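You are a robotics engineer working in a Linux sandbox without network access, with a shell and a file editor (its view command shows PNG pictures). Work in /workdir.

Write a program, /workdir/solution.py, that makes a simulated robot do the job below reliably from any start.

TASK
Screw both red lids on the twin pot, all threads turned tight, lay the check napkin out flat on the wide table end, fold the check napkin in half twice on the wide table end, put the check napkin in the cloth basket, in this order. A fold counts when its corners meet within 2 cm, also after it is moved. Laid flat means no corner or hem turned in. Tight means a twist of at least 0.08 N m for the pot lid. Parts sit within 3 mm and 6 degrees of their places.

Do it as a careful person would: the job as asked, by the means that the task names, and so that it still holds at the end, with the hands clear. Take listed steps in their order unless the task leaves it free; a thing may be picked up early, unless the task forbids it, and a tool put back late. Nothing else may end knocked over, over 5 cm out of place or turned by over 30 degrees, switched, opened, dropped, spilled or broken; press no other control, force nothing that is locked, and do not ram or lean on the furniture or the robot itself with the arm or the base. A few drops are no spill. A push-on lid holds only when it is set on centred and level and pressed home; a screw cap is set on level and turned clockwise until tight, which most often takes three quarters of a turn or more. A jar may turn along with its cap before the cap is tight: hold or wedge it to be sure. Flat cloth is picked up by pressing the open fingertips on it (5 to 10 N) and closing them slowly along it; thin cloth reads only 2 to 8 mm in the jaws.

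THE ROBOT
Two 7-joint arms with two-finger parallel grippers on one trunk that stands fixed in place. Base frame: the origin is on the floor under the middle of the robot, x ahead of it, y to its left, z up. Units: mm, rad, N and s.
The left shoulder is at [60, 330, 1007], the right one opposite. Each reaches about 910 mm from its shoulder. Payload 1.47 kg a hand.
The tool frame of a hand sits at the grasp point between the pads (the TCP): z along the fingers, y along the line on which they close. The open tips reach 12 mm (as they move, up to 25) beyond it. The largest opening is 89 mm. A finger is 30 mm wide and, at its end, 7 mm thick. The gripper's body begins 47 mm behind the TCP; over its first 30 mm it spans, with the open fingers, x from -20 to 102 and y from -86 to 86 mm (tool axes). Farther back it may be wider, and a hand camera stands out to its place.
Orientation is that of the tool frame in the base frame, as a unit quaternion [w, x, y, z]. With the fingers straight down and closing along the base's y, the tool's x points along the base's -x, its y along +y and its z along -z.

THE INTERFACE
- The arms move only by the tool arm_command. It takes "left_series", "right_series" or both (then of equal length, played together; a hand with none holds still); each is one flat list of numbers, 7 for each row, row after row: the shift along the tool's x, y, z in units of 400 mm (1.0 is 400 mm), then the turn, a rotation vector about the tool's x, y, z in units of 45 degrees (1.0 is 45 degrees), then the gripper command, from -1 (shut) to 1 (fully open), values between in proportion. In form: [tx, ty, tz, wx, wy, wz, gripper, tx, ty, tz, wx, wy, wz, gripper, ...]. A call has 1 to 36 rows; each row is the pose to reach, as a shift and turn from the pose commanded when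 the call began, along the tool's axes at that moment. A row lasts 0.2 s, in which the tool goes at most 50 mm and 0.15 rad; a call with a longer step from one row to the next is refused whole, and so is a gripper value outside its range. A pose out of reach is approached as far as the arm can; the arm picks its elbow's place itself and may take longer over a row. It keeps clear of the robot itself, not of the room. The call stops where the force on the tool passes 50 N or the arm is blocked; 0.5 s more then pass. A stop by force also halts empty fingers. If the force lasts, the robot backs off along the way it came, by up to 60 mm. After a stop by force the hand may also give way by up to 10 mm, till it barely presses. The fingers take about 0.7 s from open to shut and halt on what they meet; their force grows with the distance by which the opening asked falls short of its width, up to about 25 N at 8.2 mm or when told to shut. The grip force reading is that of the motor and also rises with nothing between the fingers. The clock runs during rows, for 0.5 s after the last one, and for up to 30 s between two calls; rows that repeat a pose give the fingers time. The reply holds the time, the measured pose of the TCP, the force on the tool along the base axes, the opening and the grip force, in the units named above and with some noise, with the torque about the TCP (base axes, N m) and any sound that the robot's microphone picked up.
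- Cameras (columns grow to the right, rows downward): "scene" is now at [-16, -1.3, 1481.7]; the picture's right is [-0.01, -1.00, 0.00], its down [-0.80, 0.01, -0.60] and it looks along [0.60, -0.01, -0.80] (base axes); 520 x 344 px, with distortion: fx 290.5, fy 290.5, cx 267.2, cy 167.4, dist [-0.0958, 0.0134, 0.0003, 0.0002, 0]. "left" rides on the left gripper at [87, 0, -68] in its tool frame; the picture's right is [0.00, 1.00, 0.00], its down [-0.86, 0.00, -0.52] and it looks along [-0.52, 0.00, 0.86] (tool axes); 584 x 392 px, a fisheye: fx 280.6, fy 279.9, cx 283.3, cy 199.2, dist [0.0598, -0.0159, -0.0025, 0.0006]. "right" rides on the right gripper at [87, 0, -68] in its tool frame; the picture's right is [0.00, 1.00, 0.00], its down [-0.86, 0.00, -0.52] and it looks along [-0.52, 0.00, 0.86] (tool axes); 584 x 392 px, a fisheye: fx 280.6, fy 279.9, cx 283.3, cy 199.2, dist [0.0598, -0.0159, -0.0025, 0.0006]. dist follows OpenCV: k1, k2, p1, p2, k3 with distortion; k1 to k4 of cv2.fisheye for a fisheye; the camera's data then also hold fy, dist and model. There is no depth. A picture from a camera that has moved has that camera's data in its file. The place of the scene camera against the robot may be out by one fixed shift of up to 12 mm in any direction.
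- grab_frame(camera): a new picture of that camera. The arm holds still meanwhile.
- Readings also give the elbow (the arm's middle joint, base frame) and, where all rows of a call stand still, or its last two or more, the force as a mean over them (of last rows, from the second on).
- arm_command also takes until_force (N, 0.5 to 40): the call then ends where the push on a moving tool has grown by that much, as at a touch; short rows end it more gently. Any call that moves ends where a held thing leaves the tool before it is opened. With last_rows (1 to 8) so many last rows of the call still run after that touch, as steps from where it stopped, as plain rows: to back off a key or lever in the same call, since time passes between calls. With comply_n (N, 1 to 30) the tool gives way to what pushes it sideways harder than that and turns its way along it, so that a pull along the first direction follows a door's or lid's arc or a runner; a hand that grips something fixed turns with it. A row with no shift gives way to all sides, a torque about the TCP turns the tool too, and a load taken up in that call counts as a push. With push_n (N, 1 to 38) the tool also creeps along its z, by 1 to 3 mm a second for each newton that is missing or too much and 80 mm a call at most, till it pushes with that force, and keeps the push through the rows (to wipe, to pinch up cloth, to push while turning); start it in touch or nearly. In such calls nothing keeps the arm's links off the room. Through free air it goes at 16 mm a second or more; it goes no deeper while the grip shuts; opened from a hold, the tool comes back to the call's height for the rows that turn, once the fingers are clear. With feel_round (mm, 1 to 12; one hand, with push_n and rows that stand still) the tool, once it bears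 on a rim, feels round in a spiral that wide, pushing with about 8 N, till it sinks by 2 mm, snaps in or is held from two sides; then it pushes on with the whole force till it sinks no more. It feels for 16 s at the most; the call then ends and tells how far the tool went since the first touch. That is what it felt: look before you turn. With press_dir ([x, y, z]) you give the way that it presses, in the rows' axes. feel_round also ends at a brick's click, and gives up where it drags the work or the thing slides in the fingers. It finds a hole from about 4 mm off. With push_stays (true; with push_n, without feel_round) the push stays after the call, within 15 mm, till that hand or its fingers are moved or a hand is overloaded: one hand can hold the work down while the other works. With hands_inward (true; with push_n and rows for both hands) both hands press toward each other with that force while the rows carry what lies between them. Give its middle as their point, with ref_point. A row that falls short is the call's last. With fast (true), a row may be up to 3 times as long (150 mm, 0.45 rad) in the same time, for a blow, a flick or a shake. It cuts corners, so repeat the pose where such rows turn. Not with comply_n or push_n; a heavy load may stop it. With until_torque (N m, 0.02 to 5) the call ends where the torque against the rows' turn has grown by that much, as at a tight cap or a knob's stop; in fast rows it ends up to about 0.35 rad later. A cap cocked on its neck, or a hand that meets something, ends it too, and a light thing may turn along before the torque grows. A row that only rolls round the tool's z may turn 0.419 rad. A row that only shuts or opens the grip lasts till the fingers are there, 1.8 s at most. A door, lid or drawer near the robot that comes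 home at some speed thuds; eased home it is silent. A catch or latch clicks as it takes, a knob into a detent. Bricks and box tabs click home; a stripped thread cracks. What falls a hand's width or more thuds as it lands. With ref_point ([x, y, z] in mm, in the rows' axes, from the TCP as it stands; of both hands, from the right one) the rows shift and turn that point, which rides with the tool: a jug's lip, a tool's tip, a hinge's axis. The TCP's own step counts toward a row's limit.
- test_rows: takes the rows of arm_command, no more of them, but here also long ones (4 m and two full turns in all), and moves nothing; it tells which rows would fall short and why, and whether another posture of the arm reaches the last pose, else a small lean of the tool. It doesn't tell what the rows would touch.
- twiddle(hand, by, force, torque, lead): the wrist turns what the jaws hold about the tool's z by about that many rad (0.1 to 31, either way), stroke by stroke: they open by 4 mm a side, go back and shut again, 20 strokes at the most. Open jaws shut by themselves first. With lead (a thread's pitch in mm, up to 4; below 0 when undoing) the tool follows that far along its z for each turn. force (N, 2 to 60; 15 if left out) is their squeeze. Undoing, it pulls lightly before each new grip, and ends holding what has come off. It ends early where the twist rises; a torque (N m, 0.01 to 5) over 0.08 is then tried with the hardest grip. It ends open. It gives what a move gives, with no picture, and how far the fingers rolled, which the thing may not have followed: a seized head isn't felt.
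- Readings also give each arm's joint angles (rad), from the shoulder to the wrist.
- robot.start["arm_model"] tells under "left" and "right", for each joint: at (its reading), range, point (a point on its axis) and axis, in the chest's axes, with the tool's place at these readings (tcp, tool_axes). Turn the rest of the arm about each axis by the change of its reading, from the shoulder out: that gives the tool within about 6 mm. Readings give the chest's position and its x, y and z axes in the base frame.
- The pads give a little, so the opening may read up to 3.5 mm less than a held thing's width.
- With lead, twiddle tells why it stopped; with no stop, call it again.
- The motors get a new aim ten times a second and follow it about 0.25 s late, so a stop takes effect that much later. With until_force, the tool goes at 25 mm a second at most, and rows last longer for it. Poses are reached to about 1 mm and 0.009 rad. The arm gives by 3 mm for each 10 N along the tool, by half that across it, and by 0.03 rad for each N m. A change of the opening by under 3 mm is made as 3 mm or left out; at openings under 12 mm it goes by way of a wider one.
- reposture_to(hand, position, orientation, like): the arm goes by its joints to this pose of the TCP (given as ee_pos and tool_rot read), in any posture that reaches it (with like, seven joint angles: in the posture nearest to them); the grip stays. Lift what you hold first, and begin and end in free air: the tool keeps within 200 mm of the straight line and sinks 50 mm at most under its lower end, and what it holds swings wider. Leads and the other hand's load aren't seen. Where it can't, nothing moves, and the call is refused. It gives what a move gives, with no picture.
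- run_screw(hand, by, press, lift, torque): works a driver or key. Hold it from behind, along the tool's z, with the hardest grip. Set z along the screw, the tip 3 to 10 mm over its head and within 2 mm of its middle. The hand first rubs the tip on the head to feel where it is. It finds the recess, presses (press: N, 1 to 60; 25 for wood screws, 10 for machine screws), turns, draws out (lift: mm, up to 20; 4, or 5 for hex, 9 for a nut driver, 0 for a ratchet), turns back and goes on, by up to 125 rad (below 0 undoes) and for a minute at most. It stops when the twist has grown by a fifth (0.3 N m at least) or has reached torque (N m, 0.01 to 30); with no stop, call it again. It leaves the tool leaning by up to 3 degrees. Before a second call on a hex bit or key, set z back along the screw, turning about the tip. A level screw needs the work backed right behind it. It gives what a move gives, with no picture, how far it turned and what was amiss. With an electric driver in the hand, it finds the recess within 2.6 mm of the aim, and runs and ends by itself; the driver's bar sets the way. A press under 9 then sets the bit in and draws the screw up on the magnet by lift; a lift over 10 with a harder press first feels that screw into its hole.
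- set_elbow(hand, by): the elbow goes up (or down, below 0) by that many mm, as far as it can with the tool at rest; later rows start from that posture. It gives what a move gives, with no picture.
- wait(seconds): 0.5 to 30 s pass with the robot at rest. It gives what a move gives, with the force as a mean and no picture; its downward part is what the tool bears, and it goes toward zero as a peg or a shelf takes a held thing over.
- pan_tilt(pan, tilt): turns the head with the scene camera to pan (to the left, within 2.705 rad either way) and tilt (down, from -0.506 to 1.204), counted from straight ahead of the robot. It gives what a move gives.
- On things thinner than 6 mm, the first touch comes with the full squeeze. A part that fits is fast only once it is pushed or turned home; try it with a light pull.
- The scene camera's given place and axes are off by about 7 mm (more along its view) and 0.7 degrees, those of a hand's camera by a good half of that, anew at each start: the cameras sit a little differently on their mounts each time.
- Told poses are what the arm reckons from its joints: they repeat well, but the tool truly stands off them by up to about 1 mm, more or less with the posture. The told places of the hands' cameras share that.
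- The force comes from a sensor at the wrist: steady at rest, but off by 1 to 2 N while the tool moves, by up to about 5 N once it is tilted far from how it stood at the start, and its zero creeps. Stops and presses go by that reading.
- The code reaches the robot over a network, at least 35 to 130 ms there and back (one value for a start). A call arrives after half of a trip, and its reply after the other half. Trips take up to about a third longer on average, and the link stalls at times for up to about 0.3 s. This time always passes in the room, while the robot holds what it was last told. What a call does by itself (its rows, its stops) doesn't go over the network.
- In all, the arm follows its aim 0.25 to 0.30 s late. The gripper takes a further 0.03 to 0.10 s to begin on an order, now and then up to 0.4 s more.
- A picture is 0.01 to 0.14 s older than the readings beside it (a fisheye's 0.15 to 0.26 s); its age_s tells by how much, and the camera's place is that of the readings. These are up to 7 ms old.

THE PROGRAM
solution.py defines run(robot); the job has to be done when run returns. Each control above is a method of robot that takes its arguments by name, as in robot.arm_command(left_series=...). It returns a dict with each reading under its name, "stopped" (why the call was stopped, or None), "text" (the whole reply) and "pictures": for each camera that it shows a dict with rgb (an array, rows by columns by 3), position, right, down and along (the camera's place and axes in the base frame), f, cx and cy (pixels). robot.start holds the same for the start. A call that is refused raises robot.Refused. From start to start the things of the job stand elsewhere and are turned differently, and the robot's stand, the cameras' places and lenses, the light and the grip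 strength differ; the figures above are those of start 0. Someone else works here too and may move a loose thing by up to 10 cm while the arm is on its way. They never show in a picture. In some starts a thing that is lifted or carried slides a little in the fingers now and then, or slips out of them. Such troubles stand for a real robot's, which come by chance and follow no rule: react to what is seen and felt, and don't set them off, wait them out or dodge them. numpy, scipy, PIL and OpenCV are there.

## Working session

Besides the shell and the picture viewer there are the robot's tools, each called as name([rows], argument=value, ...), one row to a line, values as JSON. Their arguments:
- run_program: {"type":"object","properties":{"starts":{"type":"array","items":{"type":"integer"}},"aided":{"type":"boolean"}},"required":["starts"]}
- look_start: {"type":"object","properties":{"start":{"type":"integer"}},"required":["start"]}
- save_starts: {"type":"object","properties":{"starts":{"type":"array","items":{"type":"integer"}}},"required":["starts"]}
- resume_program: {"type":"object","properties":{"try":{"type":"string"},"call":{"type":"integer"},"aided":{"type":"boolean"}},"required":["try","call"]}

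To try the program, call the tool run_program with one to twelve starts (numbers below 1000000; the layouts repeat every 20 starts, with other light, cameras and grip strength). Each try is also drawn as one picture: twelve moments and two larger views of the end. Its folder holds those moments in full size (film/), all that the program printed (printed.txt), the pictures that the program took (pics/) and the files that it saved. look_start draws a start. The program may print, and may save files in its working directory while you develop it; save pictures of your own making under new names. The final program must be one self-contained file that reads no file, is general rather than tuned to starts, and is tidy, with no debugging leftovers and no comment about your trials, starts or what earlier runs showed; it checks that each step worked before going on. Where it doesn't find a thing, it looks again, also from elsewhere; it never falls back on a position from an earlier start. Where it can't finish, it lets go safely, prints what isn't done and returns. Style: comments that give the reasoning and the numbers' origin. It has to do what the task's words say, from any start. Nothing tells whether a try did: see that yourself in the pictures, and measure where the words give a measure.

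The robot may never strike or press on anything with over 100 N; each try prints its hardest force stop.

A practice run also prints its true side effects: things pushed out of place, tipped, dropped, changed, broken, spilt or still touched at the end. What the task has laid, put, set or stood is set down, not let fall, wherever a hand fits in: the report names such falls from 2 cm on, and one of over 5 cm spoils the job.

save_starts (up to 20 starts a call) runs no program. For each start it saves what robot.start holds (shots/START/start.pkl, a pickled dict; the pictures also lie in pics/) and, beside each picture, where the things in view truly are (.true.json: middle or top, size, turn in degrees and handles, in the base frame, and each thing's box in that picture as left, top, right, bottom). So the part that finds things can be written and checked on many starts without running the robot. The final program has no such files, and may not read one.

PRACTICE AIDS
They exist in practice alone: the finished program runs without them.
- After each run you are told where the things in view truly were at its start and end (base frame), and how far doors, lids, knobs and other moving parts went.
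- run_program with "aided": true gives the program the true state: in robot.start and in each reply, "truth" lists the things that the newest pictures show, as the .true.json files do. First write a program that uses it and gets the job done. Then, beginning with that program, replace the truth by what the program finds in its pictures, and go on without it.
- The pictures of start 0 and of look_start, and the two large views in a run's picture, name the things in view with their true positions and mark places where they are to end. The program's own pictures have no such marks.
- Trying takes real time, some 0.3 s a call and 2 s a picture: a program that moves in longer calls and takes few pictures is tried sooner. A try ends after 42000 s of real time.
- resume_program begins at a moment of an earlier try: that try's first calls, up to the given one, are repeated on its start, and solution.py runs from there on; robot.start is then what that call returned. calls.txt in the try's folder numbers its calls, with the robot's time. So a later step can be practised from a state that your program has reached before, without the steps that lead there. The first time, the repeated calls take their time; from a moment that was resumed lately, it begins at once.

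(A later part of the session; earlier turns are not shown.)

```bash
cd /workdir; cat src/10_head.py src/20_camera.py src/30_body.py src/35_survey.py
```

```text
"""Screw the lids on the twin pot, then spread, fold and put away the check napkin.

Lengths are mm, angles degrees unless named otherwise; places are in the base frame.
"""
from contextlib import suppress
from copy import copy
from dataclasses import dataclass, replace
from itertools import combinations, permutations

import cv2
import numpy as np
from scipy import ndimage
from scipy.optimize import least_squares
from scipy.spatial.transform import Rotation

# Sizes of the furniture and the things, as measured. Their places are always looked for.
TABLE_Z = 720.0                    # height of the table top
TABLE_DEPTH = 360.0                # of the wide table end, front to back
TRAY_FLOOR, TRAY_HEIGHT = 4.0, 12.0
LID_RADIUS, LID_HEIGHT = 29.0, 14.0
RIM_RADIUS = 24.4                  # middle of the thin rim of a pot's neck
RIM_Z = TABLE_Z + TRAY_FLOOR + 70.0
NECK_SPACING = 82.0
BASKET_SIZE, BASKET_HEIGHT, BASKET_FLOOR = np.array([260.0, 200.0]), 35.0, 4.0
LONG, SHORT = 410.0, 273.0         # the napkin's hems
CHECK = 27.3                       # its pattern's period
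DIAGONAL = float(np.hypot(LONG, SHORT))

# The robot.
SIDE = {"left": 1, "right": -1}    # sign of y on that hand's side
OTHER = {"left": "right", "right": "left"}
OPEN = 89.0
TIP = 25.0                         # the fingertips lie this far past the TCP up to 60 mm of opening
FINGER_WIDTH, FINGER_THICKNESS = 30.0, 7.0


class Setback(Exception):
    """A step did not work; the caller looks again and retries."""


def unit(vector):
    vector = np.asarray(vector, float)
    return vector / np.linalg.norm(vector)


def heading(angle):
    """Level unit vector(s) at that angle from the base's x."""
    angle = np.radians(angle)
    return np.stack([np.cos(angle), np.sin(angle)], -1)


def bearing(vector):
    return float(np.degrees(np.arctan2(vector[1], vector[0])))


def across(vector):
    """The level vector a quarter turn to the left."""
    return np.array([-vector[1], vector[0]])


def distance(a, b):
    return float(np.linalg.norm(np.subtract(a, b)))


def above(place, height):
    """The point that high over the table top."""
    return np.array([place[0], place[1], TABLE_Z + height])


# ---------------------------------------------------------------- cameras

# A hand camera's nominal mount in the tool frame: its place, and its right, down and along.
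MOUNT_PLACE = np.array([87.0, 0.0, -68.0])
MOUNT_PITCH = 31.2
MOUNT_AXES = Rotation.from_euler("y", -MOUNT_PITCH, degrees=True).apply([[0, 1, 0], [-1, 0, 0], [0, 0, 1]])


class View:
    """A picture with its lens and the camera's place."""

    def __init__(self, picture, place=None, axes=None):
        self.rgb = picture["rgb"]
        self.place = np.array(picture["position"] if place is None else place, float)
        self.axes = np.array([picture[k] for k in ("right", "down", "along")] if axes is None else axes, float)
        self.focal = np.array([picture["f"], picture.get("fy", picture["f"])])
        self.centre = np.array([picture["cx"], picture["cy"]])
        self.dist = np.array(picture["dist"], float)
        self.fisheye = picture["model"] == "fisheye"
        # Pixels that show the room. The fisheye goes dark 310 px from its centre.
        rows, columns = np.indices(self.rgb.shape[:2])
        self.clear = (np.hypot(columns - self.centre[0], rows - self.centre[1]) < 310).astype(np.uint8)

    def project(self, points):
        x, y, z = np.moveaxis((np.asarray(points, float) - self.place) @ self.axes.T, -1, 0)
        k = self.dist
        if self.fisheye:
            radius = np.hypot(x, y) + 1e-9
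            angle = np.arctan2(radius, z)
            scale = angle * np.polyval([k[3], k[2], k[1], k[0], 1], angle ** 2) / radius
            u, v = x * scale, y * scale
        else:
            x, y = x / np.maximum(z, 1e-3), y / np.maximum(z, 1e-3)
            r2 = x * x + y * y
            scale = np.polyval([k[4], k[1], k[0], 1], r2)
            u = x * scale + 2 * k[2] * x * y + k[3] * (r2 + 2 * x * x)
            v = y * scale + 2 * k[3] * x * y + k[2] * (r2 + 2 * y * y)
        return np.stack([u, v], -1) * self.focal + self.centre

    def sample(self, points):
        """Colours at a 2-D array of points, and whether each of them is in sight."""
        pixels = np.clip(self.project(points), -1e4, 1e4).astype(np.float32)
        rgb = cv2.remap(self.rgb.astype(np.float32), pixels, None, cv2.INTER_LINEAR)
        return rgb, cv2.remap(self.clear, pixels, None, cv2.INTER_NEAREST) > 0

    def onto(self, points, z):
        """Where the sight lines through these points meet the level z."""
        rays = np.asarray(points, float) - self.place
        return (self.place + rays * (z - self.place[2]) / rays[..., 2:])[..., :2]

    def turned(self, axes):
        """The same view in other axes, given as rows."""
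        view = copy(self)
        view.place, view.axes = axes @ self.place, self.axes @ axes.T
        return view


def wall_axes(toward):
    """Up, left and back: in these axes a sheet that hangs across that direction lies level."""
    return np.array([[0, 0, 1], [*across(toward), 0], [*-toward, 0]])


class Plan:
    """A view redrawn from straight above, true to scale for things on the level z."""

    def __init__(self, view, centre, half, z, cell=1.0):
        self.view, self.z, self.cell = view, z, cell
        half = np.broadcast_to(half, 2)
        self.origin = np.asarray(centre[:2], float) - half
        self.xy = self.origin + cell * np.moveaxis(np.indices((2 * half / cell).astype(int) + 1), 0, -1)
        self.rgb, self.seen = view.sample(np.dstack([self.xy, np.full(self.xy.shape[:2], z)]))
        # Log ratios to green depend little on light and shade, and a camera's cast shifts them
        # by under 0.08. (redness, blueness): table (1.0, 0.1), tray (-0.7, -0.4), basket
        # (0.2, -0.4), napkin from white (0, -0.1) to yellow (0.15, -0.9). The 4 tames dark noise.
        logs = np.log(cv2.GaussianBlur(self.rgb, (0, 0), 0.8) + 4)
        self.redness, self.blueness = logs[..., 0] - logs[..., 1], logs[..., 2] - logs[..., 1]

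    def index(self, places):
        return (np.asarray(places, float) - self.origin) / self.cell

    def at(self, layer, places):
        """A layer's values at these places; zero off the plan."""
        return ndimage.map_coordinates(layer.astype(np.float32), np.moveaxis(self.index(places), -1, 0), order=1)

    def inside(self, polygon):
        """Mask of the convex hull of these places."""
        mask = np.zeros(self.seen.shape, np.uint8)
        hull = cv2.convexHull(np.round(self.index(polygon)[:, ::-1]).astype(np.int32))
        return cv2.fillConvexPoly(mask, hull, 1) > 0

    def disc(self, diameter):
        size = 2 * int(diameter / self.cell / 2) + 1
        return cv2.getStructuringElement(cv2.MORPH_ELLIPSE, (size, size))

    def opened(self, mask, diameter):
        return cv2.morphologyEx(mask.astype(np.uint8), cv2.MORPH_OPEN, self.disc(diameter)) > 0

    def closed(self, mask, diameter):
        return cv2.morphologyEx(mask.astype(np.uint8), cv2.MORPH_CLOSE, self.disc(diameter)) > 0

    def grown(self, mask, by):
        return cv2.dilate(mask.astype(np.uint8), self.disc(2 * by)) > 0

    def shrunk(self, mask, by):
        return ~self.grown(~mask, by)

    def mean(self, layer, weight, sigma):
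        """A layer's local mean over the masked or weighted cells."""
        total, count = (cv2.GaussianBlur((weight * part).astype(np.float32), (0, 0), sigma / self.cell)
                        for part in (layer, 1))
        return total / (count + 1e-9)

    def area(self, mask):
        return float(mask.sum()) * self.cell ** 2


def best_patch(mask, weight=None):
    """The connected part of a mask that holds the most weight (or area)."""
    labels, count = ndimage.label(mask)
    if not count:
        return mask
    return labels == 1 + np.argmax(ndimage.sum(mask if weight is None else weight, labels, range(1, count + 1)))


def mounted_view(picture, error):
    """A hand camera's view in the tool frame; error is its mount's shift (mm) and turn (rad)."""
    return View(picture, MOUNT_PLACE + error[:3], Rotation.from_rotvec(error[3:]).apply(MOUNT_AXES))


def finger_outline(opening):
    """Points on the open fingers' silhouette, the edges' directions and a point inside (tool frame).

    The four edges of a finger: its end, the end and the rear side of its pad, and its back."""
    face = opening / 2 + 1.3       # the pad's rounded border lies this far behind its face
    edges = [((15, face + 2, 11), (15, face + 5, 11), 4),
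             ((12, face + 0.25, 12), (-10, face + 0.25, 12), 10),
             ((-15, face - 0.15, 8), (-15, face - 0.15, -14), 10),
             ((15, face + 7.5, 10), (15, face + 7.5, -1), 7)]
    rows = [np.array([point, unit(np.subtract(end, start)), (0, face + 2, 0)]) * [1, side, 1]
            for side in (1, -1) for start, end, count in edges for point in np.linspace(start, end, count)]
    return np.moveaxis(np.array(rows), 1, 0)


def find_finger_edges(picture, opening, error, search):
    """Where the fingers' outline shows in a picture: pixels, outward normals and which are good."""
    view = mounted_view(picture, error)
    points, directions, inner = finger_outline(opening)
    pixels = view.project(points)
    normals = (view.project(points + directions) - pixels)[:, ::-1] * [1, -1]
    normals /= np.linalg.norm(normals, axis=1, keepdims=True)
    normals *= np.sign(((pixels - view.project(inner)) * normals).sum(1))[:, None]
    # The fingers are dark and grey; everything behind them is brighter or more colourful.
    rgb = view.rgb.astype(np.float32)
    vivid = ndimage.gaussian_filter(np.sqrt(2 * rgb.max(2) - rgb.min(2)), 0.7)

    def read(where):
        return ndimage.map_coordinates(vivid, [where[..., 1], where[..., 0]], order=1, mode="nearest")

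    shifts = np.moveaxis(np.indices((2 * search + 1,) * 2) - search, 0, -1).reshape(-1, 1, 2)
    for finger in (points[:, 1] > 0, points[:, 1] < 0):
        tried, out = pixels[finger] + shifts, normals[finger]
        score = np.clip(read(tried + 1.5 * out) - read(tried - 1.5 * out), -1, 2)
        score -= 0.15 * np.clip(read(tried - 3 * out) - 8, 0, 9)
        pixels[finger] = tried[score.sum(1).argmax()]
    offsets = np.arange(-3, 3.01, 0.1)
    lines = pixels[:, None] + offsets[:, None] * normals[:, None]
    rise = read(lines + 0.8 * normals[:, None]) ** 2 - read(lines - 0.8 * normals[:, None]) ** 2
    best = rise.argmax(1)
    good = (rise.max(1) > 12) & (best > 0) & (best < len(offsets) - 1)
    return lines[np.arange(len(best)), best], normals, good


def mount_error(picture, opening):
    """How a hand camera really sits, from its own open fingers, and what share of their outline fits.

    Mounts are off by some 4 mm and 0.4 degrees (the weak priors), too much for a lid on its neck."""
    error, points = np.zeros(6), finger_outline(opening)[0]
    for search in (24, 0):
        pixels, normals, good = find_finger_edges(picture, opening, error, search)

        def misfit(guess):
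            gaps = ((mounted_view(picture, guess).project(points) - pixels) * normals).sum(1)
            return np.concatenate([good * gaps, guess[:3] / 4, guess[3:] / 0.005])

        error = least_squares(misfit, error, loss="cauchy", f_scale=0.5 + search / 8,
                              x_scale=[1, 1, 1, 0.005, 0.005, 0.005]).x
    return error, np.mean(good & (np.abs(misfit(error)[:len(good)]) < 0.7))

# ---------------------------------------------------------------- the arms

FINGERS_DOWN = Rotation.from_euler("y", 180, degrees=True)
ROW_SHIFT, ROW_TURN, ROW_ROLL, CALL_ROWS = 45.0, 7.8, 22.0, 36    # a little under the interface's limits
WRIST_BEHIND, WRIST_ASIDE = 247.0, 76.0    # the wrist's centre from the TCP, by the arm model
WRIST_REACH = 625.0                        # the straight arm has 649; the rest keeps the elbow bent


@dataclass(frozen=True)
class Pose:
    """Where a hand's fingertips are, and how it is turned and opened.

    At yaw 180 the jaws close along y and the camera is on the far side; the last joint allows
    about 175 degrees either way of the arm's bearing plus 180, so yaw isn't wrapped. lean is a
    level vector: how many degrees the fingers point that way off straight down."""
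    tip: np.ndarray
    yaw: float = 180.0
    lean: tuple = (0.0, 0.0)
    opening: float = 0.0

    @property
    def rotation(self):
        swing = Rotation.from_rotvec([self.lean[1], -self.lean[0], 0], degrees=True)
        return swing * Rotation.from_euler("z", self.yaw, degrees=True) * FINGERS_DOWN

    @property
    def tcp(self):
        return self.tip - self.rotation.apply([0, 0, TIP])

    def shifted(self, by):
        return replace(self, tip=self.tip + by)

    def toward(self, goal, share):
        def mix(a, b):
            return np.add(a, share * np.subtract(b, a))
        return Pose(mix(self.tip, goal.tip), float(mix(self.yaw, goal.yaw)), mix(self.lean, goal.lean),
                    float(mix(self.opening, goal.opening)))


def shoulder(hand):
    return np.array([60.0, 330.0 * SIDE[hand], 1007.0])


def parked(hand):
    """To the side, out of the other hand's and the head's way."""
    return Pose(above((350, 440 * SIDE[hand]), 240), opening=OPEN)


def arm_bearing(hand, place):
    return bearing(np.subtract(place[:2], shoulder(hand)[:2]))


def within_reach(hand, pose):
    along = pose.rotation.apply([0, 0, 1])
    offset = pose.tcp - WRIST_BEHIND * along - shoulder(hand)
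    aside = np.linalg.norm(np.cross(offset, along)) - WRIST_ASIDE
    return np.hypot(offset @ along, aside) <= WRIST_REACH


def leaning(hand, pose, direction=None):
    """The pose, leant along direction (else away from the shoulder) just enough to be reached."""
    direction = heading(arm_bearing(hand, pose.tip)) if direction is None else np.asarray(direction)
    for extra in range(0, 66, 2):
        leant = replace(pose, lean=np.add(pose.lean, extra * direction))
        if within_reach(hand, leant):
            return leant
    raise Setback("out of the arm's reach")


def jaw_yaw(closing, near):
    """Of the yaws at which the jaws close along that level vector, the one next to near."""
    yaw = bearing(closing) - 90
    return yaw + 180 * round((near - yaw) / 180)


class Body:
    """The robot in terms of fingertip poses, with its latest readings."""

    def __init__(self, robot):
        self.robot = robot
        self.readings = dict(robot.start)
        self.asked = {hand: min(self.opening(hand), OPEN) for hand in SIDE}
        self.mount = {hand: np.zeros(6) for hand in SIDE}
        self.mount_fit = {hand: 0.0 for hand in SIDE}
        for hand in SIDE:
            if hand in robot.start["pictures"]:
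                self.calibrate(hand, robot.start["pictures"][hand])

    def opening(self, hand):
        return self.readings[hand + "_opening"]

    def force(self, hand):
        return np.array(self.readings[hand + "_ft_force"])

    def twist(self, hand):
        """Torque that resists a clockwise turn about the vertical, N m."""
        return self.readings[hand + "_ft_torque"][2]

    def pose(self, hand):
        w, *xyz = self.readings[hand + "_tool_rot"]
        rotation = Rotation.from_quat([*xyz, w])
        along = rotation.apply([0, 0, 1])
        level = max(np.hypot(*along[:2]), 1e-9)
        lean = along[:2] / level * np.degrees(np.arctan2(level, -along[2]))
        tip = np.array(self.readings[hand + "_ee_pos"]) + TIP * along
        yaw = np.degrees((Pose(tip, 0.0, lean).rotation.inv() * rotation).as_rotvec() @ [0, 0, -1])
        # The last joint tells which full turn the yaw is in.
        rough = arm_bearing(hand, tip) + 180 + SIDE[hand] * np.degrees(self.readings[hand + "_joint angles"][6])
        return Pose(tip, yaw + 360 * round((rough - yaw) / 360), lean, self.asked[hand])

    def move(self, paths, step=ROW_SHIFT, rows=1, rest=0, **options):
        """Take each hand through its list of poses, in step with the other.

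        A leg has at least rows rows of at most step mm; rest rows then stand still. Returns whether
        a stop asked for in options came; any other stop is a Setback."""
        last = {hand: self.pose(hand) for hand in paths}
        series = {hand: [] for hand in paths}
        for leg in zip(*paths.values()):
            goals = dict(zip(paths, leg))
            count = max(rows, *(self.rows_needed(last[hand], goals[hand], step) for hand in paths))
            for hand in paths:
                series[hand] += [last[hand].toward(goals[hand], (i + 1) / count) for i in range(count)]
            last = goals
        for hand in paths:
            series[hand] += [last[hand]] * rest
        for first in range(0, len(next(iter(series.values()))), CALL_ROWS):
            parts = {hand: poses[first:first + CALL_ROWS] for hand, poses in series.items()}
            stopped = self.send(parts, options)
            if stopped and "asked" in stopped:
                return True
            if stopped:
                raise Setback(stopped)
        return False

    @staticmethod
    def rows_needed(start, goal, step):
        shift, tilt = distance(start.tip, goal.tip), distance(start.lean, goal.lean)
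        only_rolls = shift == 0 and tilt == 0
        turn = (abs(goal.yaw - start.yaw) + tilt) / (ROW_ROLL if only_rolls else ROW_TURN)
        return int(np.ceil(max(shift / step, turn)))

    def send(self, series, options):
        """One call of arm_command, its rows counted from where the tools stand."""
        arguments = {}
        for hand, poses in series.items():
            start = self.pose(hand)
            back = start.rotation.inv()
            rows = [[*back.apply(pose.tcp - start.tcp) / 400, *(back * pose.rotation).as_rotvec() / (np.pi / 4),
                     np.clip(2 * pose.opening / OPEN - 1, -1, 1)] for pose in poses]
            arguments[hand + "_series"] = np.round(rows, 6).ravel().tolist()
        try:
            reply = self.robot.arm_command(**arguments, **options)
        except self.robot.Refused as refusal:
            raise Setback(str(refusal)) from refusal
        self.readings.update(reply)
        self.asked.update({hand: poses[-1].opening for hand, poses in series.items()})
        if "out of reach" in reply["text"] and not reply["stopped"] and any(
                distance(self.pose(hand).tip, poses[-1].tip) > 12 for hand, poses in series.items()):
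            for hand in series:
                self.straighten(hand)
            return "the arm fell short"
        return reply["stopped"]

    def go(self, hand, *poses, **how):
        return self.move({hand: poses}, **how)

    def grip(self, hands, opening, **how):
        """Change the opening where the hands stand."""
        self.move({hand: [replace(self.pose(hand), opening=opening)] for hand in hands}, **how)

    def way_to(self, hand, goal):
        """Straight up from the table first, then on to the goal."""
        pose = self.pose(hand)
        return [leaning(hand, replace(pose, tip=above(pose.tip, max(pose.tip[2] - TABLE_Z, 110)))), goal]

    def park(self, *hands):
        paths = {hand: self.way_to(hand, parked(hand)) for hand in hands
                 if distance(self.pose(hand).tip, parked(hand).tip) > 20 or self.opening(hand) < OPEN - 2}
        if paths:
            self.move(paths)
        for hand in hands:
            self.straighten(hand)

    def straighten(self, hand):
        """Bring the elbow back over the line from shoulder to hand; the hand must be in free air.

        Row by row the elbow wanders sideways, till the first joint would meet its end."""
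        joints, pose = self.readings[hand + "_joint angles"], self.pose(hand)
        if abs(joints[2]) > 0.7:
            turn = arm_bearing(hand, pose.tip)
            first, last = SIDE[hand] * np.radians([-turn, pose.yaw - turn - 180])
            with suppress(self.robot.Refused):
                self.readings.update(self.robot.reposture_to(
                    hand=hand, position=self.readings[hand + "_ee_pos"], orientation=self.readings[hand + "_tool_rot"],
                    like=[float(first), 0.2, 0.0, joints[3], 0.0, 1.2, float(last)]))

    def picture(self, camera):
        return self.robot.grab_frame(camera=camera)["pictures"][camera]

    def calibrate(self, hand, picture):
        """Keep the best fit of the camera's mount; a finger before a dark ground fits badly."""
        if self.mount_fit[hand] < 0.9 and self.opening(hand) > OPEN - 2:
            error, fit = mount_error(picture, self.opening(hand))
            if fit > max(self.mount_fit[hand], 0.5):
                self.mount[hand], self.mount_fit[hand] = error, fit

    def look(self, hand):
        """The hand camera's view, placed by the calibrated mount, with the fingers masked out."""
        picture = self.picture(hand)
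        self.calibrate(hand, picture)
        local = mounted_view(picture, self.mount[hand])
        tool = View(picture).axes.T @ MOUNT_AXES
        view = View(picture, self.readings[hand + "_ee_pos"] + tool @ local.place, local.axes @ tool.T)
        half = self.opening(hand) / 2
        end = TIP + 1 - 12 * (2 * half / OPEN) ** 3    # the tips draw back by 13 mm as they open
        for side in (1, -1):
            corners = [(x, side * (half + y), z) for x in (-18, 18)
                       for y, z in ((-1, end), (11, end), (17, end - 16), (-1, -45), (50, -45))]
            cv2.fillConvexPoly(view.clear, cv2.convexHull(local.project(corners).astype(np.int32)), 0)
        return view

    def viewpoint(self, hand, target, height, yaw=180.0, lean=0.0):
        """A pose whose camera is that high over the target and has it in the picture's clear part.

        The fingers hide what lies over 11 degrees below the optical axis, so the target goes 12 above."""
        for extra in range(0, 60, 4):
            pose = Pose(np.zeros(3), yaw, lean * -heading(yaw) + extra * heading(arm_bearing(hand, target)), OPEN)
            sight = pose.rotation.apply(Rotation.from_euler("y", 12 - MOUNT_PITCH, degrees=True).apply([0, 0, 1]))
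            camera = target + sight * height / sight[2]
            pose = pose.shifted(camera - pose.tcp - pose.rotation.apply(MOUNT_PLACE))
            if within_reach(hand, pose):
                return pose
        raise Setback("no viewpoint within reach")

    def look_at(self, hand, target, height, yaw=180.0, lean=0.0, alone=False):
        """A view of the target from a viewpoint; if alone, the other hand parks meanwhile."""
        paths = {hand: self.way_to(hand, self.viewpoint(hand, target, height, yaw, lean))}
        if alone:
            paths[OTHER[hand]] = self.way_to(OTHER[hand], parked(OTHER[hand]))
        # Two rows of rest: the arm lags 0.3 s and the picture another 0.25 s.
        self.move(paths, rest=2)
        view = self.look(hand)
        for moved in paths:
            self.straighten(moved)
        return view


# ---------------------------------------------------------------- seeing the table

def pale(plan):
    """Cells of the napkin's or the basket's colours: neither red, green, blue nor black."""
    return plan.seen & (np.abs(plan.redness - 0.07) < 0.3) & (plan.blueness < 0.12) & (plan.rgb[..., 1] > 28)


def cloth_mask(plan):
    """The cells that show the napkin; none if it isn't in view."""
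    light = pale(plan)
    inner = plan.shrunk(light, 3)
    # The checks swing the blueness by 0.05 to 0.2 (root mean square), the basket's weave by under 0.02.
    swing = plan.mean(plan.blueness, inner, 2) - plan.mean(plan.blueness, inner, 10)
    yellow = inner & (plan.blueness < -0.45) & (swing < -0.04) & (plan.mean(swing ** 2, inner, 10) > 0.06 ** 2)
    if plan.area(yellow) < 300:
        return np.zeros_like(light)
    # The napkin's white and yellow share one tint, and the basket's is 0.09 redder. The blurred
    # border with the table is redder too, so it is taken back in afterward.
    tint = plan.redness + 0.16 * plan.blueness
    own = light & (plan.mean(tint, light, 1.5) < np.median(tint[yellow]) + 0.045)
    # No part of the napkin is farther than a check and a half from yellow, unlike floor and robot.
    own = plan.opened(own & plan.grown(yellow, 22), 5)
    return ndimage.binary_fill_holes(best_patch(plan.closed(light & plan.grown(own, 3), 4), yellow))


def footprint(plan, mask, height):
    """The outline on the table of an upright thing that high, from its silhouette in a plan."""
    low = cv2.convexHull(plan.xy[mask].astype(np.float32))[:, 0]
    high = plan.view.onto(np.column_stack([low, np.full(len(low), plan.z)]), plan.z + height)
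    _, shared = cv2.intersectConvexConvex(low, high.astype(np.float32))
    return (low if shared is None else shared[:, 0]).astype(float)


def basket_cells(plan):
    return pale(plan) & (plan.blueness < -0.22) & ~plan.grown(cloth_mask(plan), 6)


def tray_cells(plan, within):
    green = plan.opened(within & plan.seen & (plan.redness < -0.3) & (plan.blueness < -0.1), 4)
    return green & best_patch(plan.closed(green, 90))    # the pot, 72 wide, splits the tray in two


def depth_in(outline, place):
    """How far inside an outline a place lies; negative outside."""
    return cv2.pointPolygonTest(np.float32(outline), tuple(map(float, place)), True)


class Layout:
    """What stands where on the table: the tray toward the right hand, the basket toward the left."""

    def __init__(self):
        self.front = None                  # x of the table's front edge
        self.tray = self.basket = None     # footprints
        self.pot = []                      # the middles of its necks

    def survey(self, view, centre, half):
        plan = Plan(view, centre, half, TABLE_Z, 2.0)
        wood = plan.opened(plan.seen & (plan.redness > 0.6), 12)
        if plan.area(wood) < 200 * 200:
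            raise Setback("the table is not in view")
        # The lower third of the columns' first wood: fingers or cloth hide the edge in some of them.
        front = float(np.percentile(plan.xy[wood.argmax(0), 0, 0][wood.any(0)], 35))
        top = plan.inside(plan.xy[wood]) & (np.abs(plan.xy[..., 0] - front - TABLE_DEPTH / 2) < TABLE_DEPTH / 2 + 15)
        green = tray_cells(plan, top)
        tan = best_patch(plan.opened(top & basket_cells(plan), 24))
        if plan.area(green) < 70 * 70 or plan.area(tan) < 100 * 100:
            raise Setback("the tray or the basket is not in view")
        self.front = front
        self.tray, self.basket = footprint(plan, green, TRAY_HEIGHT), footprint(plan, tan, BASKET_HEIGHT)

    @property
    def gap(self):
        return self.basket[:, 1].min() - self.tray[:, 1].max()

    def spot(self, behind, aside=0.0):
        """The place that far behind the front edge and to the left of the gap's middle."""
        return np.array([self.front + behind, self.tray[:, 1].max() + self.gap / 2 + aside])

    def has_room(self, pose):
        """Whether a hand can come down there: on the table, off the walls of tray and basket, off the pot."""
        def box(xs, y, z):
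            return np.array([(pose.tip + pose.rotation.apply([xs[i], side * y, z]))[:2]
                             for i, side in ((0, 1), (0, -1), (1, -1), (1, 1))])

        fingers = box((-15, 15), pose.opening / 2 + 9, 0)
        # The knuckles and the camera begin 72 mm up, a little lower than the pot's lids.
        housing = box((-22, 104), pose.opening / 2 + 44, -72)
        depths = np.array([[depth_in(outline, point) for point in fingers] for outline in (self.tray, self.basket)])
        return (fingers[:, 0].min() > self.front - 4 and ((depths.max(1) < -3) | (depths.min(1) > 14)).all()
                and all(depth_in(housing, neck) < -LID_RADIUS - 5 for neck in self.pot))
```

```bash
cd /workdir; cat src/50_napvision.py src/60_spread.py
```

```text
# ---------------------------------------------------------------- seeing the napkin

PINCH = 32.0    # opening before a pinch: it gathers a pleat half as high


class Napkin:
    """The napkin's outline as one view shows it."""

    def __init__(self, view, centre, half, z=TABLE_Z + 2):
        self.plan = Plan(view, centre, half, z)
        self.mask = cloth_mask(self.plan)
        self.area = self.plan.area(self.mask)
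        if self.area < 50 * 50:
            raise Setback("the napkin is not in view")
        contour = max(cv2.findContours(self.mask.astype(np.uint8), cv2.RETR_EXTERNAL, cv2.CHAIN_APPROX_NONE)[0], key=len)
        self.outline = self.plan.xy[contour[:, 0, 1], contour[:, 0, 0]]
        self.middle = self.plan.xy[self.mask].mean(0)

    def extreme(self, direction):
        return self.outline[(self.outline @ direction).argmax()]

    def tips(self):
        """The outline's pointed places, sharpest first: a free corner has a quarter of cloth round it."""
        share = self.plan.at(self.plan.mean(self.mask | ~self.plan.seen, np.ones_like(self.mask), 7), self.outline)
        found = []
        for index in np.argsort(share):
            if (not found or share[index] < 0.42) and all(distance(self.outline[index], other) > 45 for other in found):
                found.append(self.outline[index])
        return found

    def corner_toward(self, direction):
        return max(self.tips(), key=lambda place: place @ direction)

    def corners(self):
        """Where the outline's four straight sides meet: near left, near right, far right, far left."""
        box = cv2.boxPoints(cv2.minAreaRect(self.outline.astype(np.float32))).astype(float)
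        box = box[np.argsort([-bearing(corner - box.mean(0)) % 360 for corner in box])][[2, 1, 0, 3]]
        lines = []
        for start, end, opposite in zip(box, np.roll(box, -1, 0), np.roll(box, -2, 0)):
            along = (self.outline - start) @ (end - start) / distance(start, end) ** 2
            inward = (self.outline - end) @ (opposite - end) / distance(opposite, end) ** 2
            side = self.outline[(np.abs(along - 0.5) < 0.42) & (inward < 0.4)]
            if len(side) < 20:
                return box
            line = cv2.fitLine(side.astype(np.float32), cv2.DIST_HUBER, 1.0, 0.01, 0.01).ravel()
            lines.append([*across(line[:2]), across(line[:2]) @ line[2:]])
        pairs = np.stack([np.roll(lines, 1, 0), lines], 1)
        return np.linalg.solve(pairs[..., :2], pairs[..., 2:])[..., 0]

    def stripes(self, place, direction):
        """How strongly the checks round that place repeat along and across that direction."""
        plan = self.plan
        # A window of about one check's radius tells directions some 10 degrees apart.
        window = np.exp(-((plan.xy - place) ** 2).sum(-1) / (2 * 24 ** 2)) * plan.shrunk(self.mask, 4)
        swing = window * (plan.blueness - plan.mean(plan.blueness, self.mask, 12))
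        return sum(abs((swing * np.exp(2j * np.pi * plan.xy @ way / CHECK)).sum()) ** 2
                   for way in (direction, across(direction)))

    def misfit(self, size):
        """How the outline differs from a full rectangle of that size (along y, along x).

        Returns by how much the two side hems and the near and far ones are too long, and how
        far the cloth stays from each corner."""
        corners = self.corners()
        sides = np.linalg.norm(corners - np.roll(corners, -1, 0), axis=1) - [*size, *size]
        return sides, np.linalg.norm(self.outline - corners[:, None], axis=2).min(1)

    def pinch_near(self, layout, hand, goal, closings, yaw=None, margin=2):
        """The pinch nearest to goal, along one of these directions, with both fingertips wholly on cloth."""
        places = goal + np.moveaxis(np.mgrid[-70:71:2, -70:71:2], 0, -1).reshape(-1, 2)
        places = places[np.argsort(np.linalg.norm(places - goal, axis=1))]
        cloth, options = self.plan.shrunk(self.mask, margin), []
        for closing in closings:
            pads = np.array([side * (PINCH / 2 + depth) * closing + width * across(closing) for side in (1, -1)
                             for depth in (0, FINGER_THICKNESS) for width in np.linspace(-0.5, 0.5, 5) * FINGER_WIDTH])
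            fits = places[self.plan.at(cloth, places[:, None] + pads).min(1) > 0.5]
            for place in np.concatenate([fits[:20], fits[20::25]]):
                with suppress(Setback):
                    pose = pinch_pose(layout, hand, place, closing, yaw=yaw)
                    # A leaning finger holds with its corner only: 3 degrees count as a millimetre.
                    options.append((distance(place, goal) + np.hypot(*pose.lean) / 3, pose))
                    break
        if not options:
            raise Setback("no place to pinch the napkin")
        return min(options, key=lambda option: option[0])[1]


def lowest_corner(views, place, toward):
    """Where the sight lines to the lowest yellow of the napkin that hangs over that place meet.

    Also returns by how much they miss each other: two low corners may each be lowest in one view."""
    axes = wall_axes(toward)
    # From 215 mm up, the sight lines pass over the basket and all else that is tan.
    centre, sights = axes @ above(place, 335), []
    for view in views:
        plan = Plan(view.turned(axes), centre, (120, 200), centre[2])
        yellow = plan.opened(pale(plan) & (plan.blueness < -0.35) & (plan.redness > -0.05), 4)
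        points = plan.xy[yellow & best_patch(plan.closed(yellow, 22), yellow)]
        if len(points) < 200:
            return None, np.inf
        lowest = points[points[:, 0] < points[:, 0].min() + 5].mean(0)
        sights.append(unit(np.array([*lowest, centre[2]]) @ axes - view.place))
    apart = views[1].place - views[0].place
    lengths = np.linalg.lstsq(np.transpose([sights[0], -sights[1]]), apart, rcond=None)[0]
    ends = [view.place + length * sight for view, length, sight in zip(views, lengths, sights)]
    return np.mean(ends, 0), distance(*ends)


def pinch_pose(layout, hand, place, closing, opening=PINCH, yaw=None):
    """The hand on the table at that place, turned near that yaw or else with its camera to the left.

    Both fingertips must touch, so the hand may lean only about the line on which they close."""
    turn = arm_bearing(hand, place)
    outward = across(closing) * np.sign(across(closing) @ heading(turn))
    first = jaw_yaw(closing, 225 + turn if yaw is None else yaw)
    for yaw in (first, first - 180, first + 180):
        for lean in range(0, 46, 2):
            pose = Pose(above(place, FINGER_WIDTH / 2 * np.sin(np.radians(lean))), yaw, lean * outward, opening)
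            if within_reach(hand, pose):
                if 10 < yaw - turn < 350 and layout.has_room(pose):
                    return pose
                break
    raise Setback("no room or reach for a pinch")


# ---------------------------------------------------------------- holding the napkin

AHEAD, LEFTWARD = np.array([1.0, 0.0]), np.array([0.0, 1.0])
ANY_WAY = heading(np.arange(0, 180, 15))
HELD = 0.7          # the jaws read 1.6 or more with cloth between them, and 0 without


def overview(body, layout):
    """The napkin from high over the gap, or from other sides if need be; the layout is renewed too."""
    centre = layout.spot(TABLE_DEPTH / 2)
    for hand, height, lean in (("right", 420, 20), ("left", 440, 20), ("right", 520, 28)):
        with suppress(Setback):
            view = body.look_at(hand, above(layout.spot(120), 0), height, lean=lean, alone=True)
            # A napkin that lies on the tray or in the basket may hide them; they then keep their places.
            with suppress(Setback):
                layout.survey(view, centre, (260, 560))
            return Napkin(view, centre, (250, 520))
    raise Setback("the napkin is nowhere in view")


def close_look(body, hand, place, alone=False):
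    """The napkin round that place, from straight above so that raised cloth isn't seen displaced."""
    return Napkin(body.look_at(hand, above(place, 0), 260, lean=12, alone=alone), place, 170)


def check_held(body, *hands):
    if any(body.opening(hand) < HELD for hand in hands):
        raise Setback("the napkin is not in the fingers")


def touch_down(body, poses):
    """Bring the open fingertips down, ever slower, to just over the cloth."""
    body.move({hand: [leaning(hand, pose.shifted([0, 0, 90])), pose.shifted([0, 0, 22]), pose.shifted([0, 0, 5])]
               for hand, pose in poses.items()}, rows=2)


def pinch(body, poses, force=6):
    """Press the open fingertips on the cloth and close them slowly along it."""
    touch_down(body, poses)
    body.move({hand: [body.pose(hand), replace(body.pose(hand), opening=0)] for hand in poses}, rows=5, push_n=force)
    # Friction may hold the jaws ajar till they are off the table.
    body.move({hand: [body.pose(hand).shifted([0, 0, 8])] for hand in poses}, rows=3)
    check_held(body, *poses)


def carried(body, hand, place, height, yaw=None):
    """The hand with its fingertips there, upright or leaning ahead as far as reach demands."""
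    pose = replace(body.pose(hand), tip=above(place, height), lean=(0.0, 0.0))
    return leaning(hand, pose if yaw is None else replace(pose, yaw=yaw), AHEAD)


def carry_both(body, layout, span, stations, yaws=None, aside=0.0, **how):
    """Take both hands, span apart, through stations of (distance behind the front edge, height)."""
    body.move({hand: [carried(body, hand, layout.spot(behind, aside + side * span / 2), height, (yaws or {}).get(hand))
                      for behind, height in stations] for hand, side in SIDE.items()}, **how)
    check_held(body, *SIDE)


def hand_span(body):
    return distance(body.pose("left").tip, body.pose("right").tip)


def let_go(body, *hands, away=(0.0, 0.0)):
    """Open just enough to free the pleat, and rise off it."""
    body.grip(hands, PINCH + 14)
    body.move({hand: [leaning(hand, body.pose(hand).shifted([*away, 60]))] for hand in hands}, step=25)


def part_hands(body, *hands):
    """Hands that stand close move sideways first, or their cameras would meet as they turn."""
    if hands and hand_span(body) < 260:
        body.move({hand: [leaning(hand, body.pose(hand).shifted([0, 260 / len(hands) * SIDE[hand], 50]))] for hand in hands})


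def put_down(body, layout):
    """After a setback: lay what is held on the middle of the table, and clear the hands away."""
    holding = [hand for hand in SIDE if body.asked[hand] == 0 and body.opening(hand) >= HELD]
    empty = [hand for hand in SIDE if hand not in holding]
    if empty:
        let_go(body, *empty)
        part_hands(body, *empty)
        body.park(*empty)
    if holding:
        tips = {hand: body.pose(hand).tip for hand in holding}
        middle = np.mean(list(tips.values()), 0)
        narrow = min(1.0, (layout.gap - 160) / hand_span(body))
        body.move({hand: [carried(body, hand, layout.spot(170) + narrow * (tip - middle)[:2], height)
                          for height in (max(middle[2] - TABLE_Z, 70), 20)] for hand, tip in tips.items()}, step=25)
        let_go(body, *holding)
        part_hands(body, *holding)


# ---------------------------------------------------------------- spreading the napkin

NEAR_HEM = 25.0     # where the spread napkin begins, behind the table's front edge
OVERHANG = 8.0      # the hem then hangs 50 mm over the edge; at 90 its weight would draw the napkin off


def hang(body, layout, behind, height, yaws=None):
    """Hang the napkin taut between the hands; returns how far apart they then are."""
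    poses = {hand: body.pose(hand) for hand in SIDE}
    # Unless told otherwise the hands turn as the line between them does, so that the cloth isn't twisted.
    turn = 90 - bearing(poses["left"].tip - poses["right"].tip)
    yaws = {hand: np.clip(pose.yaw + turn, 70, 290) for hand, pose in poses.items()} | (yaws or {})
    carry_both(body, layout, hand_span(body) - 10, [(150, max(height, 220)), (behind, height)], yaws, step=35)
    carry_both(body, layout, DIAGONAL, [(behind, height)], step=5, until_force=1.5)
    return hand_span(body)


def pinch_tip(body, layout, hand, near, choose, closings, yaw=None):
    """Pinch the tip that choose picks from a close look near that place.

    With one fingertip on more layers than the other a pinch fails; it is then tried another way."""
    for attempt in range(3):
        napkin = close_look(body, hand, near)
        near = choose(napkin)
        pose = napkin.pinch_near(layout, hand, near, closings, yaw, margin=2 + 4 * attempt)
        with suppress(Setback):
            return pinch(body, {hand: pose})
        let_go(body, hand)
        closings = heading(pose.yaw + np.arange(-45, 46, 15))
    raise Setback("the pinch takes no cloth")


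def catch_lowest(body, layout, holder):
    """Hang the napkin from one hand, over the table, and shut the other on its lowest corner."""
    free = OTHER[holder]
    place, toward = layout.spot(max(100, 620 - layout.front)), heading(-65 * SIDE[free])

    def level(tip, back, aside=0):
        return Pose(tip + [*aside * across(toward) - back * toward, 0], 180 + bearing(toward), 95 * toward, OPEN)

    held, height = body.pose(holder), 700
    body.move({holder: [leaning(holder, held.shifted([0, 0, 60])),
                        leaning(holder, Pose(above(place, height), np.clip(held.yaw, 120, 240)))],
               free: body.way_to(free, parked(free))}, step=35)
    body.straighten(free)
    for attempt in range(4):
        views = []
        for aside in (-110, 110):
            body.go(free, level(above(place, 225), 150, aside * SIDE[free]), rest=3)
            views.append(body.look(free))
        corner, miss = lowest_corner(views, place, toward)
        check_held(body, holder)
        if corner is None:
            height -= 100
        elif miss < 20 + 6 * attempt and distance(corner[:2], place) < 130:
            body.go(free, level(corner + [0, 0, 6], 110), step=35)
            body.go(free, level(corner + [0, 0, 6], -25), step=20)
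            body.grip([free], 0, rows=5)
            if body.opening(free) >= HELD:
                return
            body.go(free, level(corner, 150), step=25)
        # Turned, the napkin shows its corners from another side.
        body.go(holder, leaning(holder, Pose(above(place, max(height, 500)), (180, 110, 250, 180)[attempt])))
    raise Setback("the hanging napkin's corner can't be caught")


def swap_to_flap(body, layout):
    """Lay the stretched diagonal down, and move one hand on to the corner of the upper half.

    The halves hang together. Drawn over the front edge, their corners come last and lie out flat."""
    span = min(hand_span(body) - 40, layout.gap - 45)
    carry_both(body, layout, span, [(-15, 290), (-15, 170), (215, 45), (275, 18)], step=25, rest=2)
    flaps = Napkin(View(body.picture("scene")), layout.spot(150), (190, 290))
    grips = {hand: body.pose(hand).tip[:2] for hand in SIDE}
    middle = np.mean(list(grips.values()), 0)

    def flap_corner(napkin, hand):
        """On that hand's side, the point with the longest way round from grip to grip."""
        points = napkin.outline[SIDE[hand] * (napkin.outline[:, 1] - middle[1]) > 15]
        if not len(points):
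            raise Setback("the halves don't lie out")
        return points[sum(np.linalg.norm(points - grip, axis=1) for grip in grips.values()).argmax()]

    corners = {hand: flap_corner(flaps, hand) for hand in SIDE}
    hems = {hand: unit(grips[OTHER[hand]] - corner) for hand, corner in corners.items()}
    hand = upper_half(flaps, np.mean(list(corners.values()), 0) + 85 * AHEAD)
    let_go(body, hand)
    pinch_tip(body, layout, hand, corners[hand], lambda napkin: flap_corner(napkin, hand),
              heading(bearing(hems[hand]) + np.array([90, 80, 100, 70, 110])), bearing(hems[hand]))
    return hand


def upper_half(flaps, overlap):
    """Where the halves overlap, the checks run along the upper one's long hem, 30 degrees off the fold."""
    return max(SIDE, key=lambda hand: flaps.stripes(overlap, heading(-62 * SIDE[hand])))


def hangs_open(body):
    """Whether the head sees the whole napkin hang between the hands, with nothing slung over the hem."""
    axes = wall_axes(AHEAD)
    centre = axes @ (np.mean([body.pose(hand).tip for hand in SIDE], 0) - [0, 0, SHORT / 2])
    return Napkin(View(body.picture("scene")).turned(axes), centre, (190, 260), centre[2]).area > 0.75 * LONG * SHORT


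def take_long_hem(body, layout, tip):
    """From a pinch near that place, end with the napkin hanging open by a long hem.

    What hangs lowest is always a corner, and from a corner it is the opposite one."""
    holder = "left" if tip[1] > layout.spot(0)[1] else "right"
    body.park(OTHER[holder])
    pinch_tip(body, layout, holder, tip, lambda napkin: min(napkin.tips(), key=lambda place: distance(place, tip)), ANY_WAY)
    for attempt in range(8):
        catch_lowest(body, layout, holder)
        holder = OTHER[holder]
        # A caught corner leaves the jaws on the camera's side, which so must face the other hand.
        # Each grip lies 15 to 35 mm in from its corner.
        if hang(body, layout, 150, 400, {hand: 180 - 90 * side for hand, side in SIDE.items()}) > DIAGONAL - 60:
            holder = swap_to_flap(body, layout)
            span = hang(body, layout, 260, SHORT + 20, {OTHER[holder]: 180 + 90 * SIDE[holder]})
            if LONG - 90 < span < LONG + 10 and hangs_open(body):
                return
        body.grip([OTHER[holder]], OPEN)
    raise Setback("found no long hem")


def take_near_hem(body, layout, napkin):
    """Pinch the two near corners of a napkin that is spread already."""
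    ends = dict(zip(("left", "right"), napkin.corners()))
    along = unit(ends["left"] - ends["right"])
    square = heading(bearing(across(along)) + np.array([0, -10, 10]))
    pinch(body, {hand: napkin.pinch_near(layout, hand, end, square, 180 + 90 * SIDE[hand]) for hand, end in ends.items()})


def lay_back(body, layout):
    """Draw the hanging napkin toward the robot, till the pinched hem can hang over the front edge."""
    span = hand_span(body) - 6
    carry_both(body, layout, span, [(315, SHORT + 5)], step=35, rest=2)
    carry_both(body, layout, span, [(255, 228), (195, 195), (40, 60), (-OVERHANG, 20)], step=22)
    let_go(body, *SIDE, away=(-10, 0))


def draw_out(body, layout, napkin):
    """Press near the far corners and slide them to their places; the near hem trails over the edge."""
    far = dict(zip(("right", "left"), napkin.corners()[2:]))
    along = unit(far["left"] - far["right"])
    half = min(distance(*far.values()) + 24, LONG + 8) / 2
    ends = {hand: pinch_pose(layout, hand, layout.spot(NEAR_HEM + SHORT - 24, side * (half - 60)), LEFTWARD, yaw=180)
            for hand, side in SIDE.items()}
    starts = {hand: replace(end, tip=np.array([*far[hand] - 60 * SIDE[hand] * along + 24 * across(along), end.tip[2]]))
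              for hand, end in ends.items()}
    touch_down(body, starts)
    body.move({hand: [body.pose(hand), body.pose(hand).shifted(ends[hand].tip - starts[hand].tip)] for hand in SIDE},
              rows=4, step=8, push_n=4)
    body.move({hand: [leaning(hand, body.pose(hand).shifted([0, 0, 50]))] for hand in SIDE}, step=25)


def is_flat(napkin):
    """A hem turned in is a strip of 20 mm or more, and a corner turned in leaves a gap of 15."""
    sides, gaps = napkin.misfit((LONG, SHORT))
    return napkin.area > 0.97 * LONG * SHORT and np.abs(sides).max() < 12 and gaps.max() < 11


def spread(body, layout):
    """Work from any heap to a flat napkin, and return its view."""
    for attempt in range(8):
        try:
            napkin = overview(body, layout)
            if is_flat(napkin):
                return napkin
            if attempt % 2 and napkin.area > 0.85 * LONG * SHORT:
                take_near_hem(body, layout, napkin)
                hang(body, layout, 260, SHORT + 20)
            else:
                take_long_hem(body, layout, napkin.tips()[0])
            lay_back(body, layout)
            draw_out(body, layout, overview(body, layout))
        except Setback as setback:
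            print("spreading:", setback)
            put_down(body, layout)
    raise Setback("the napkin doesn't come to lie flat")
```

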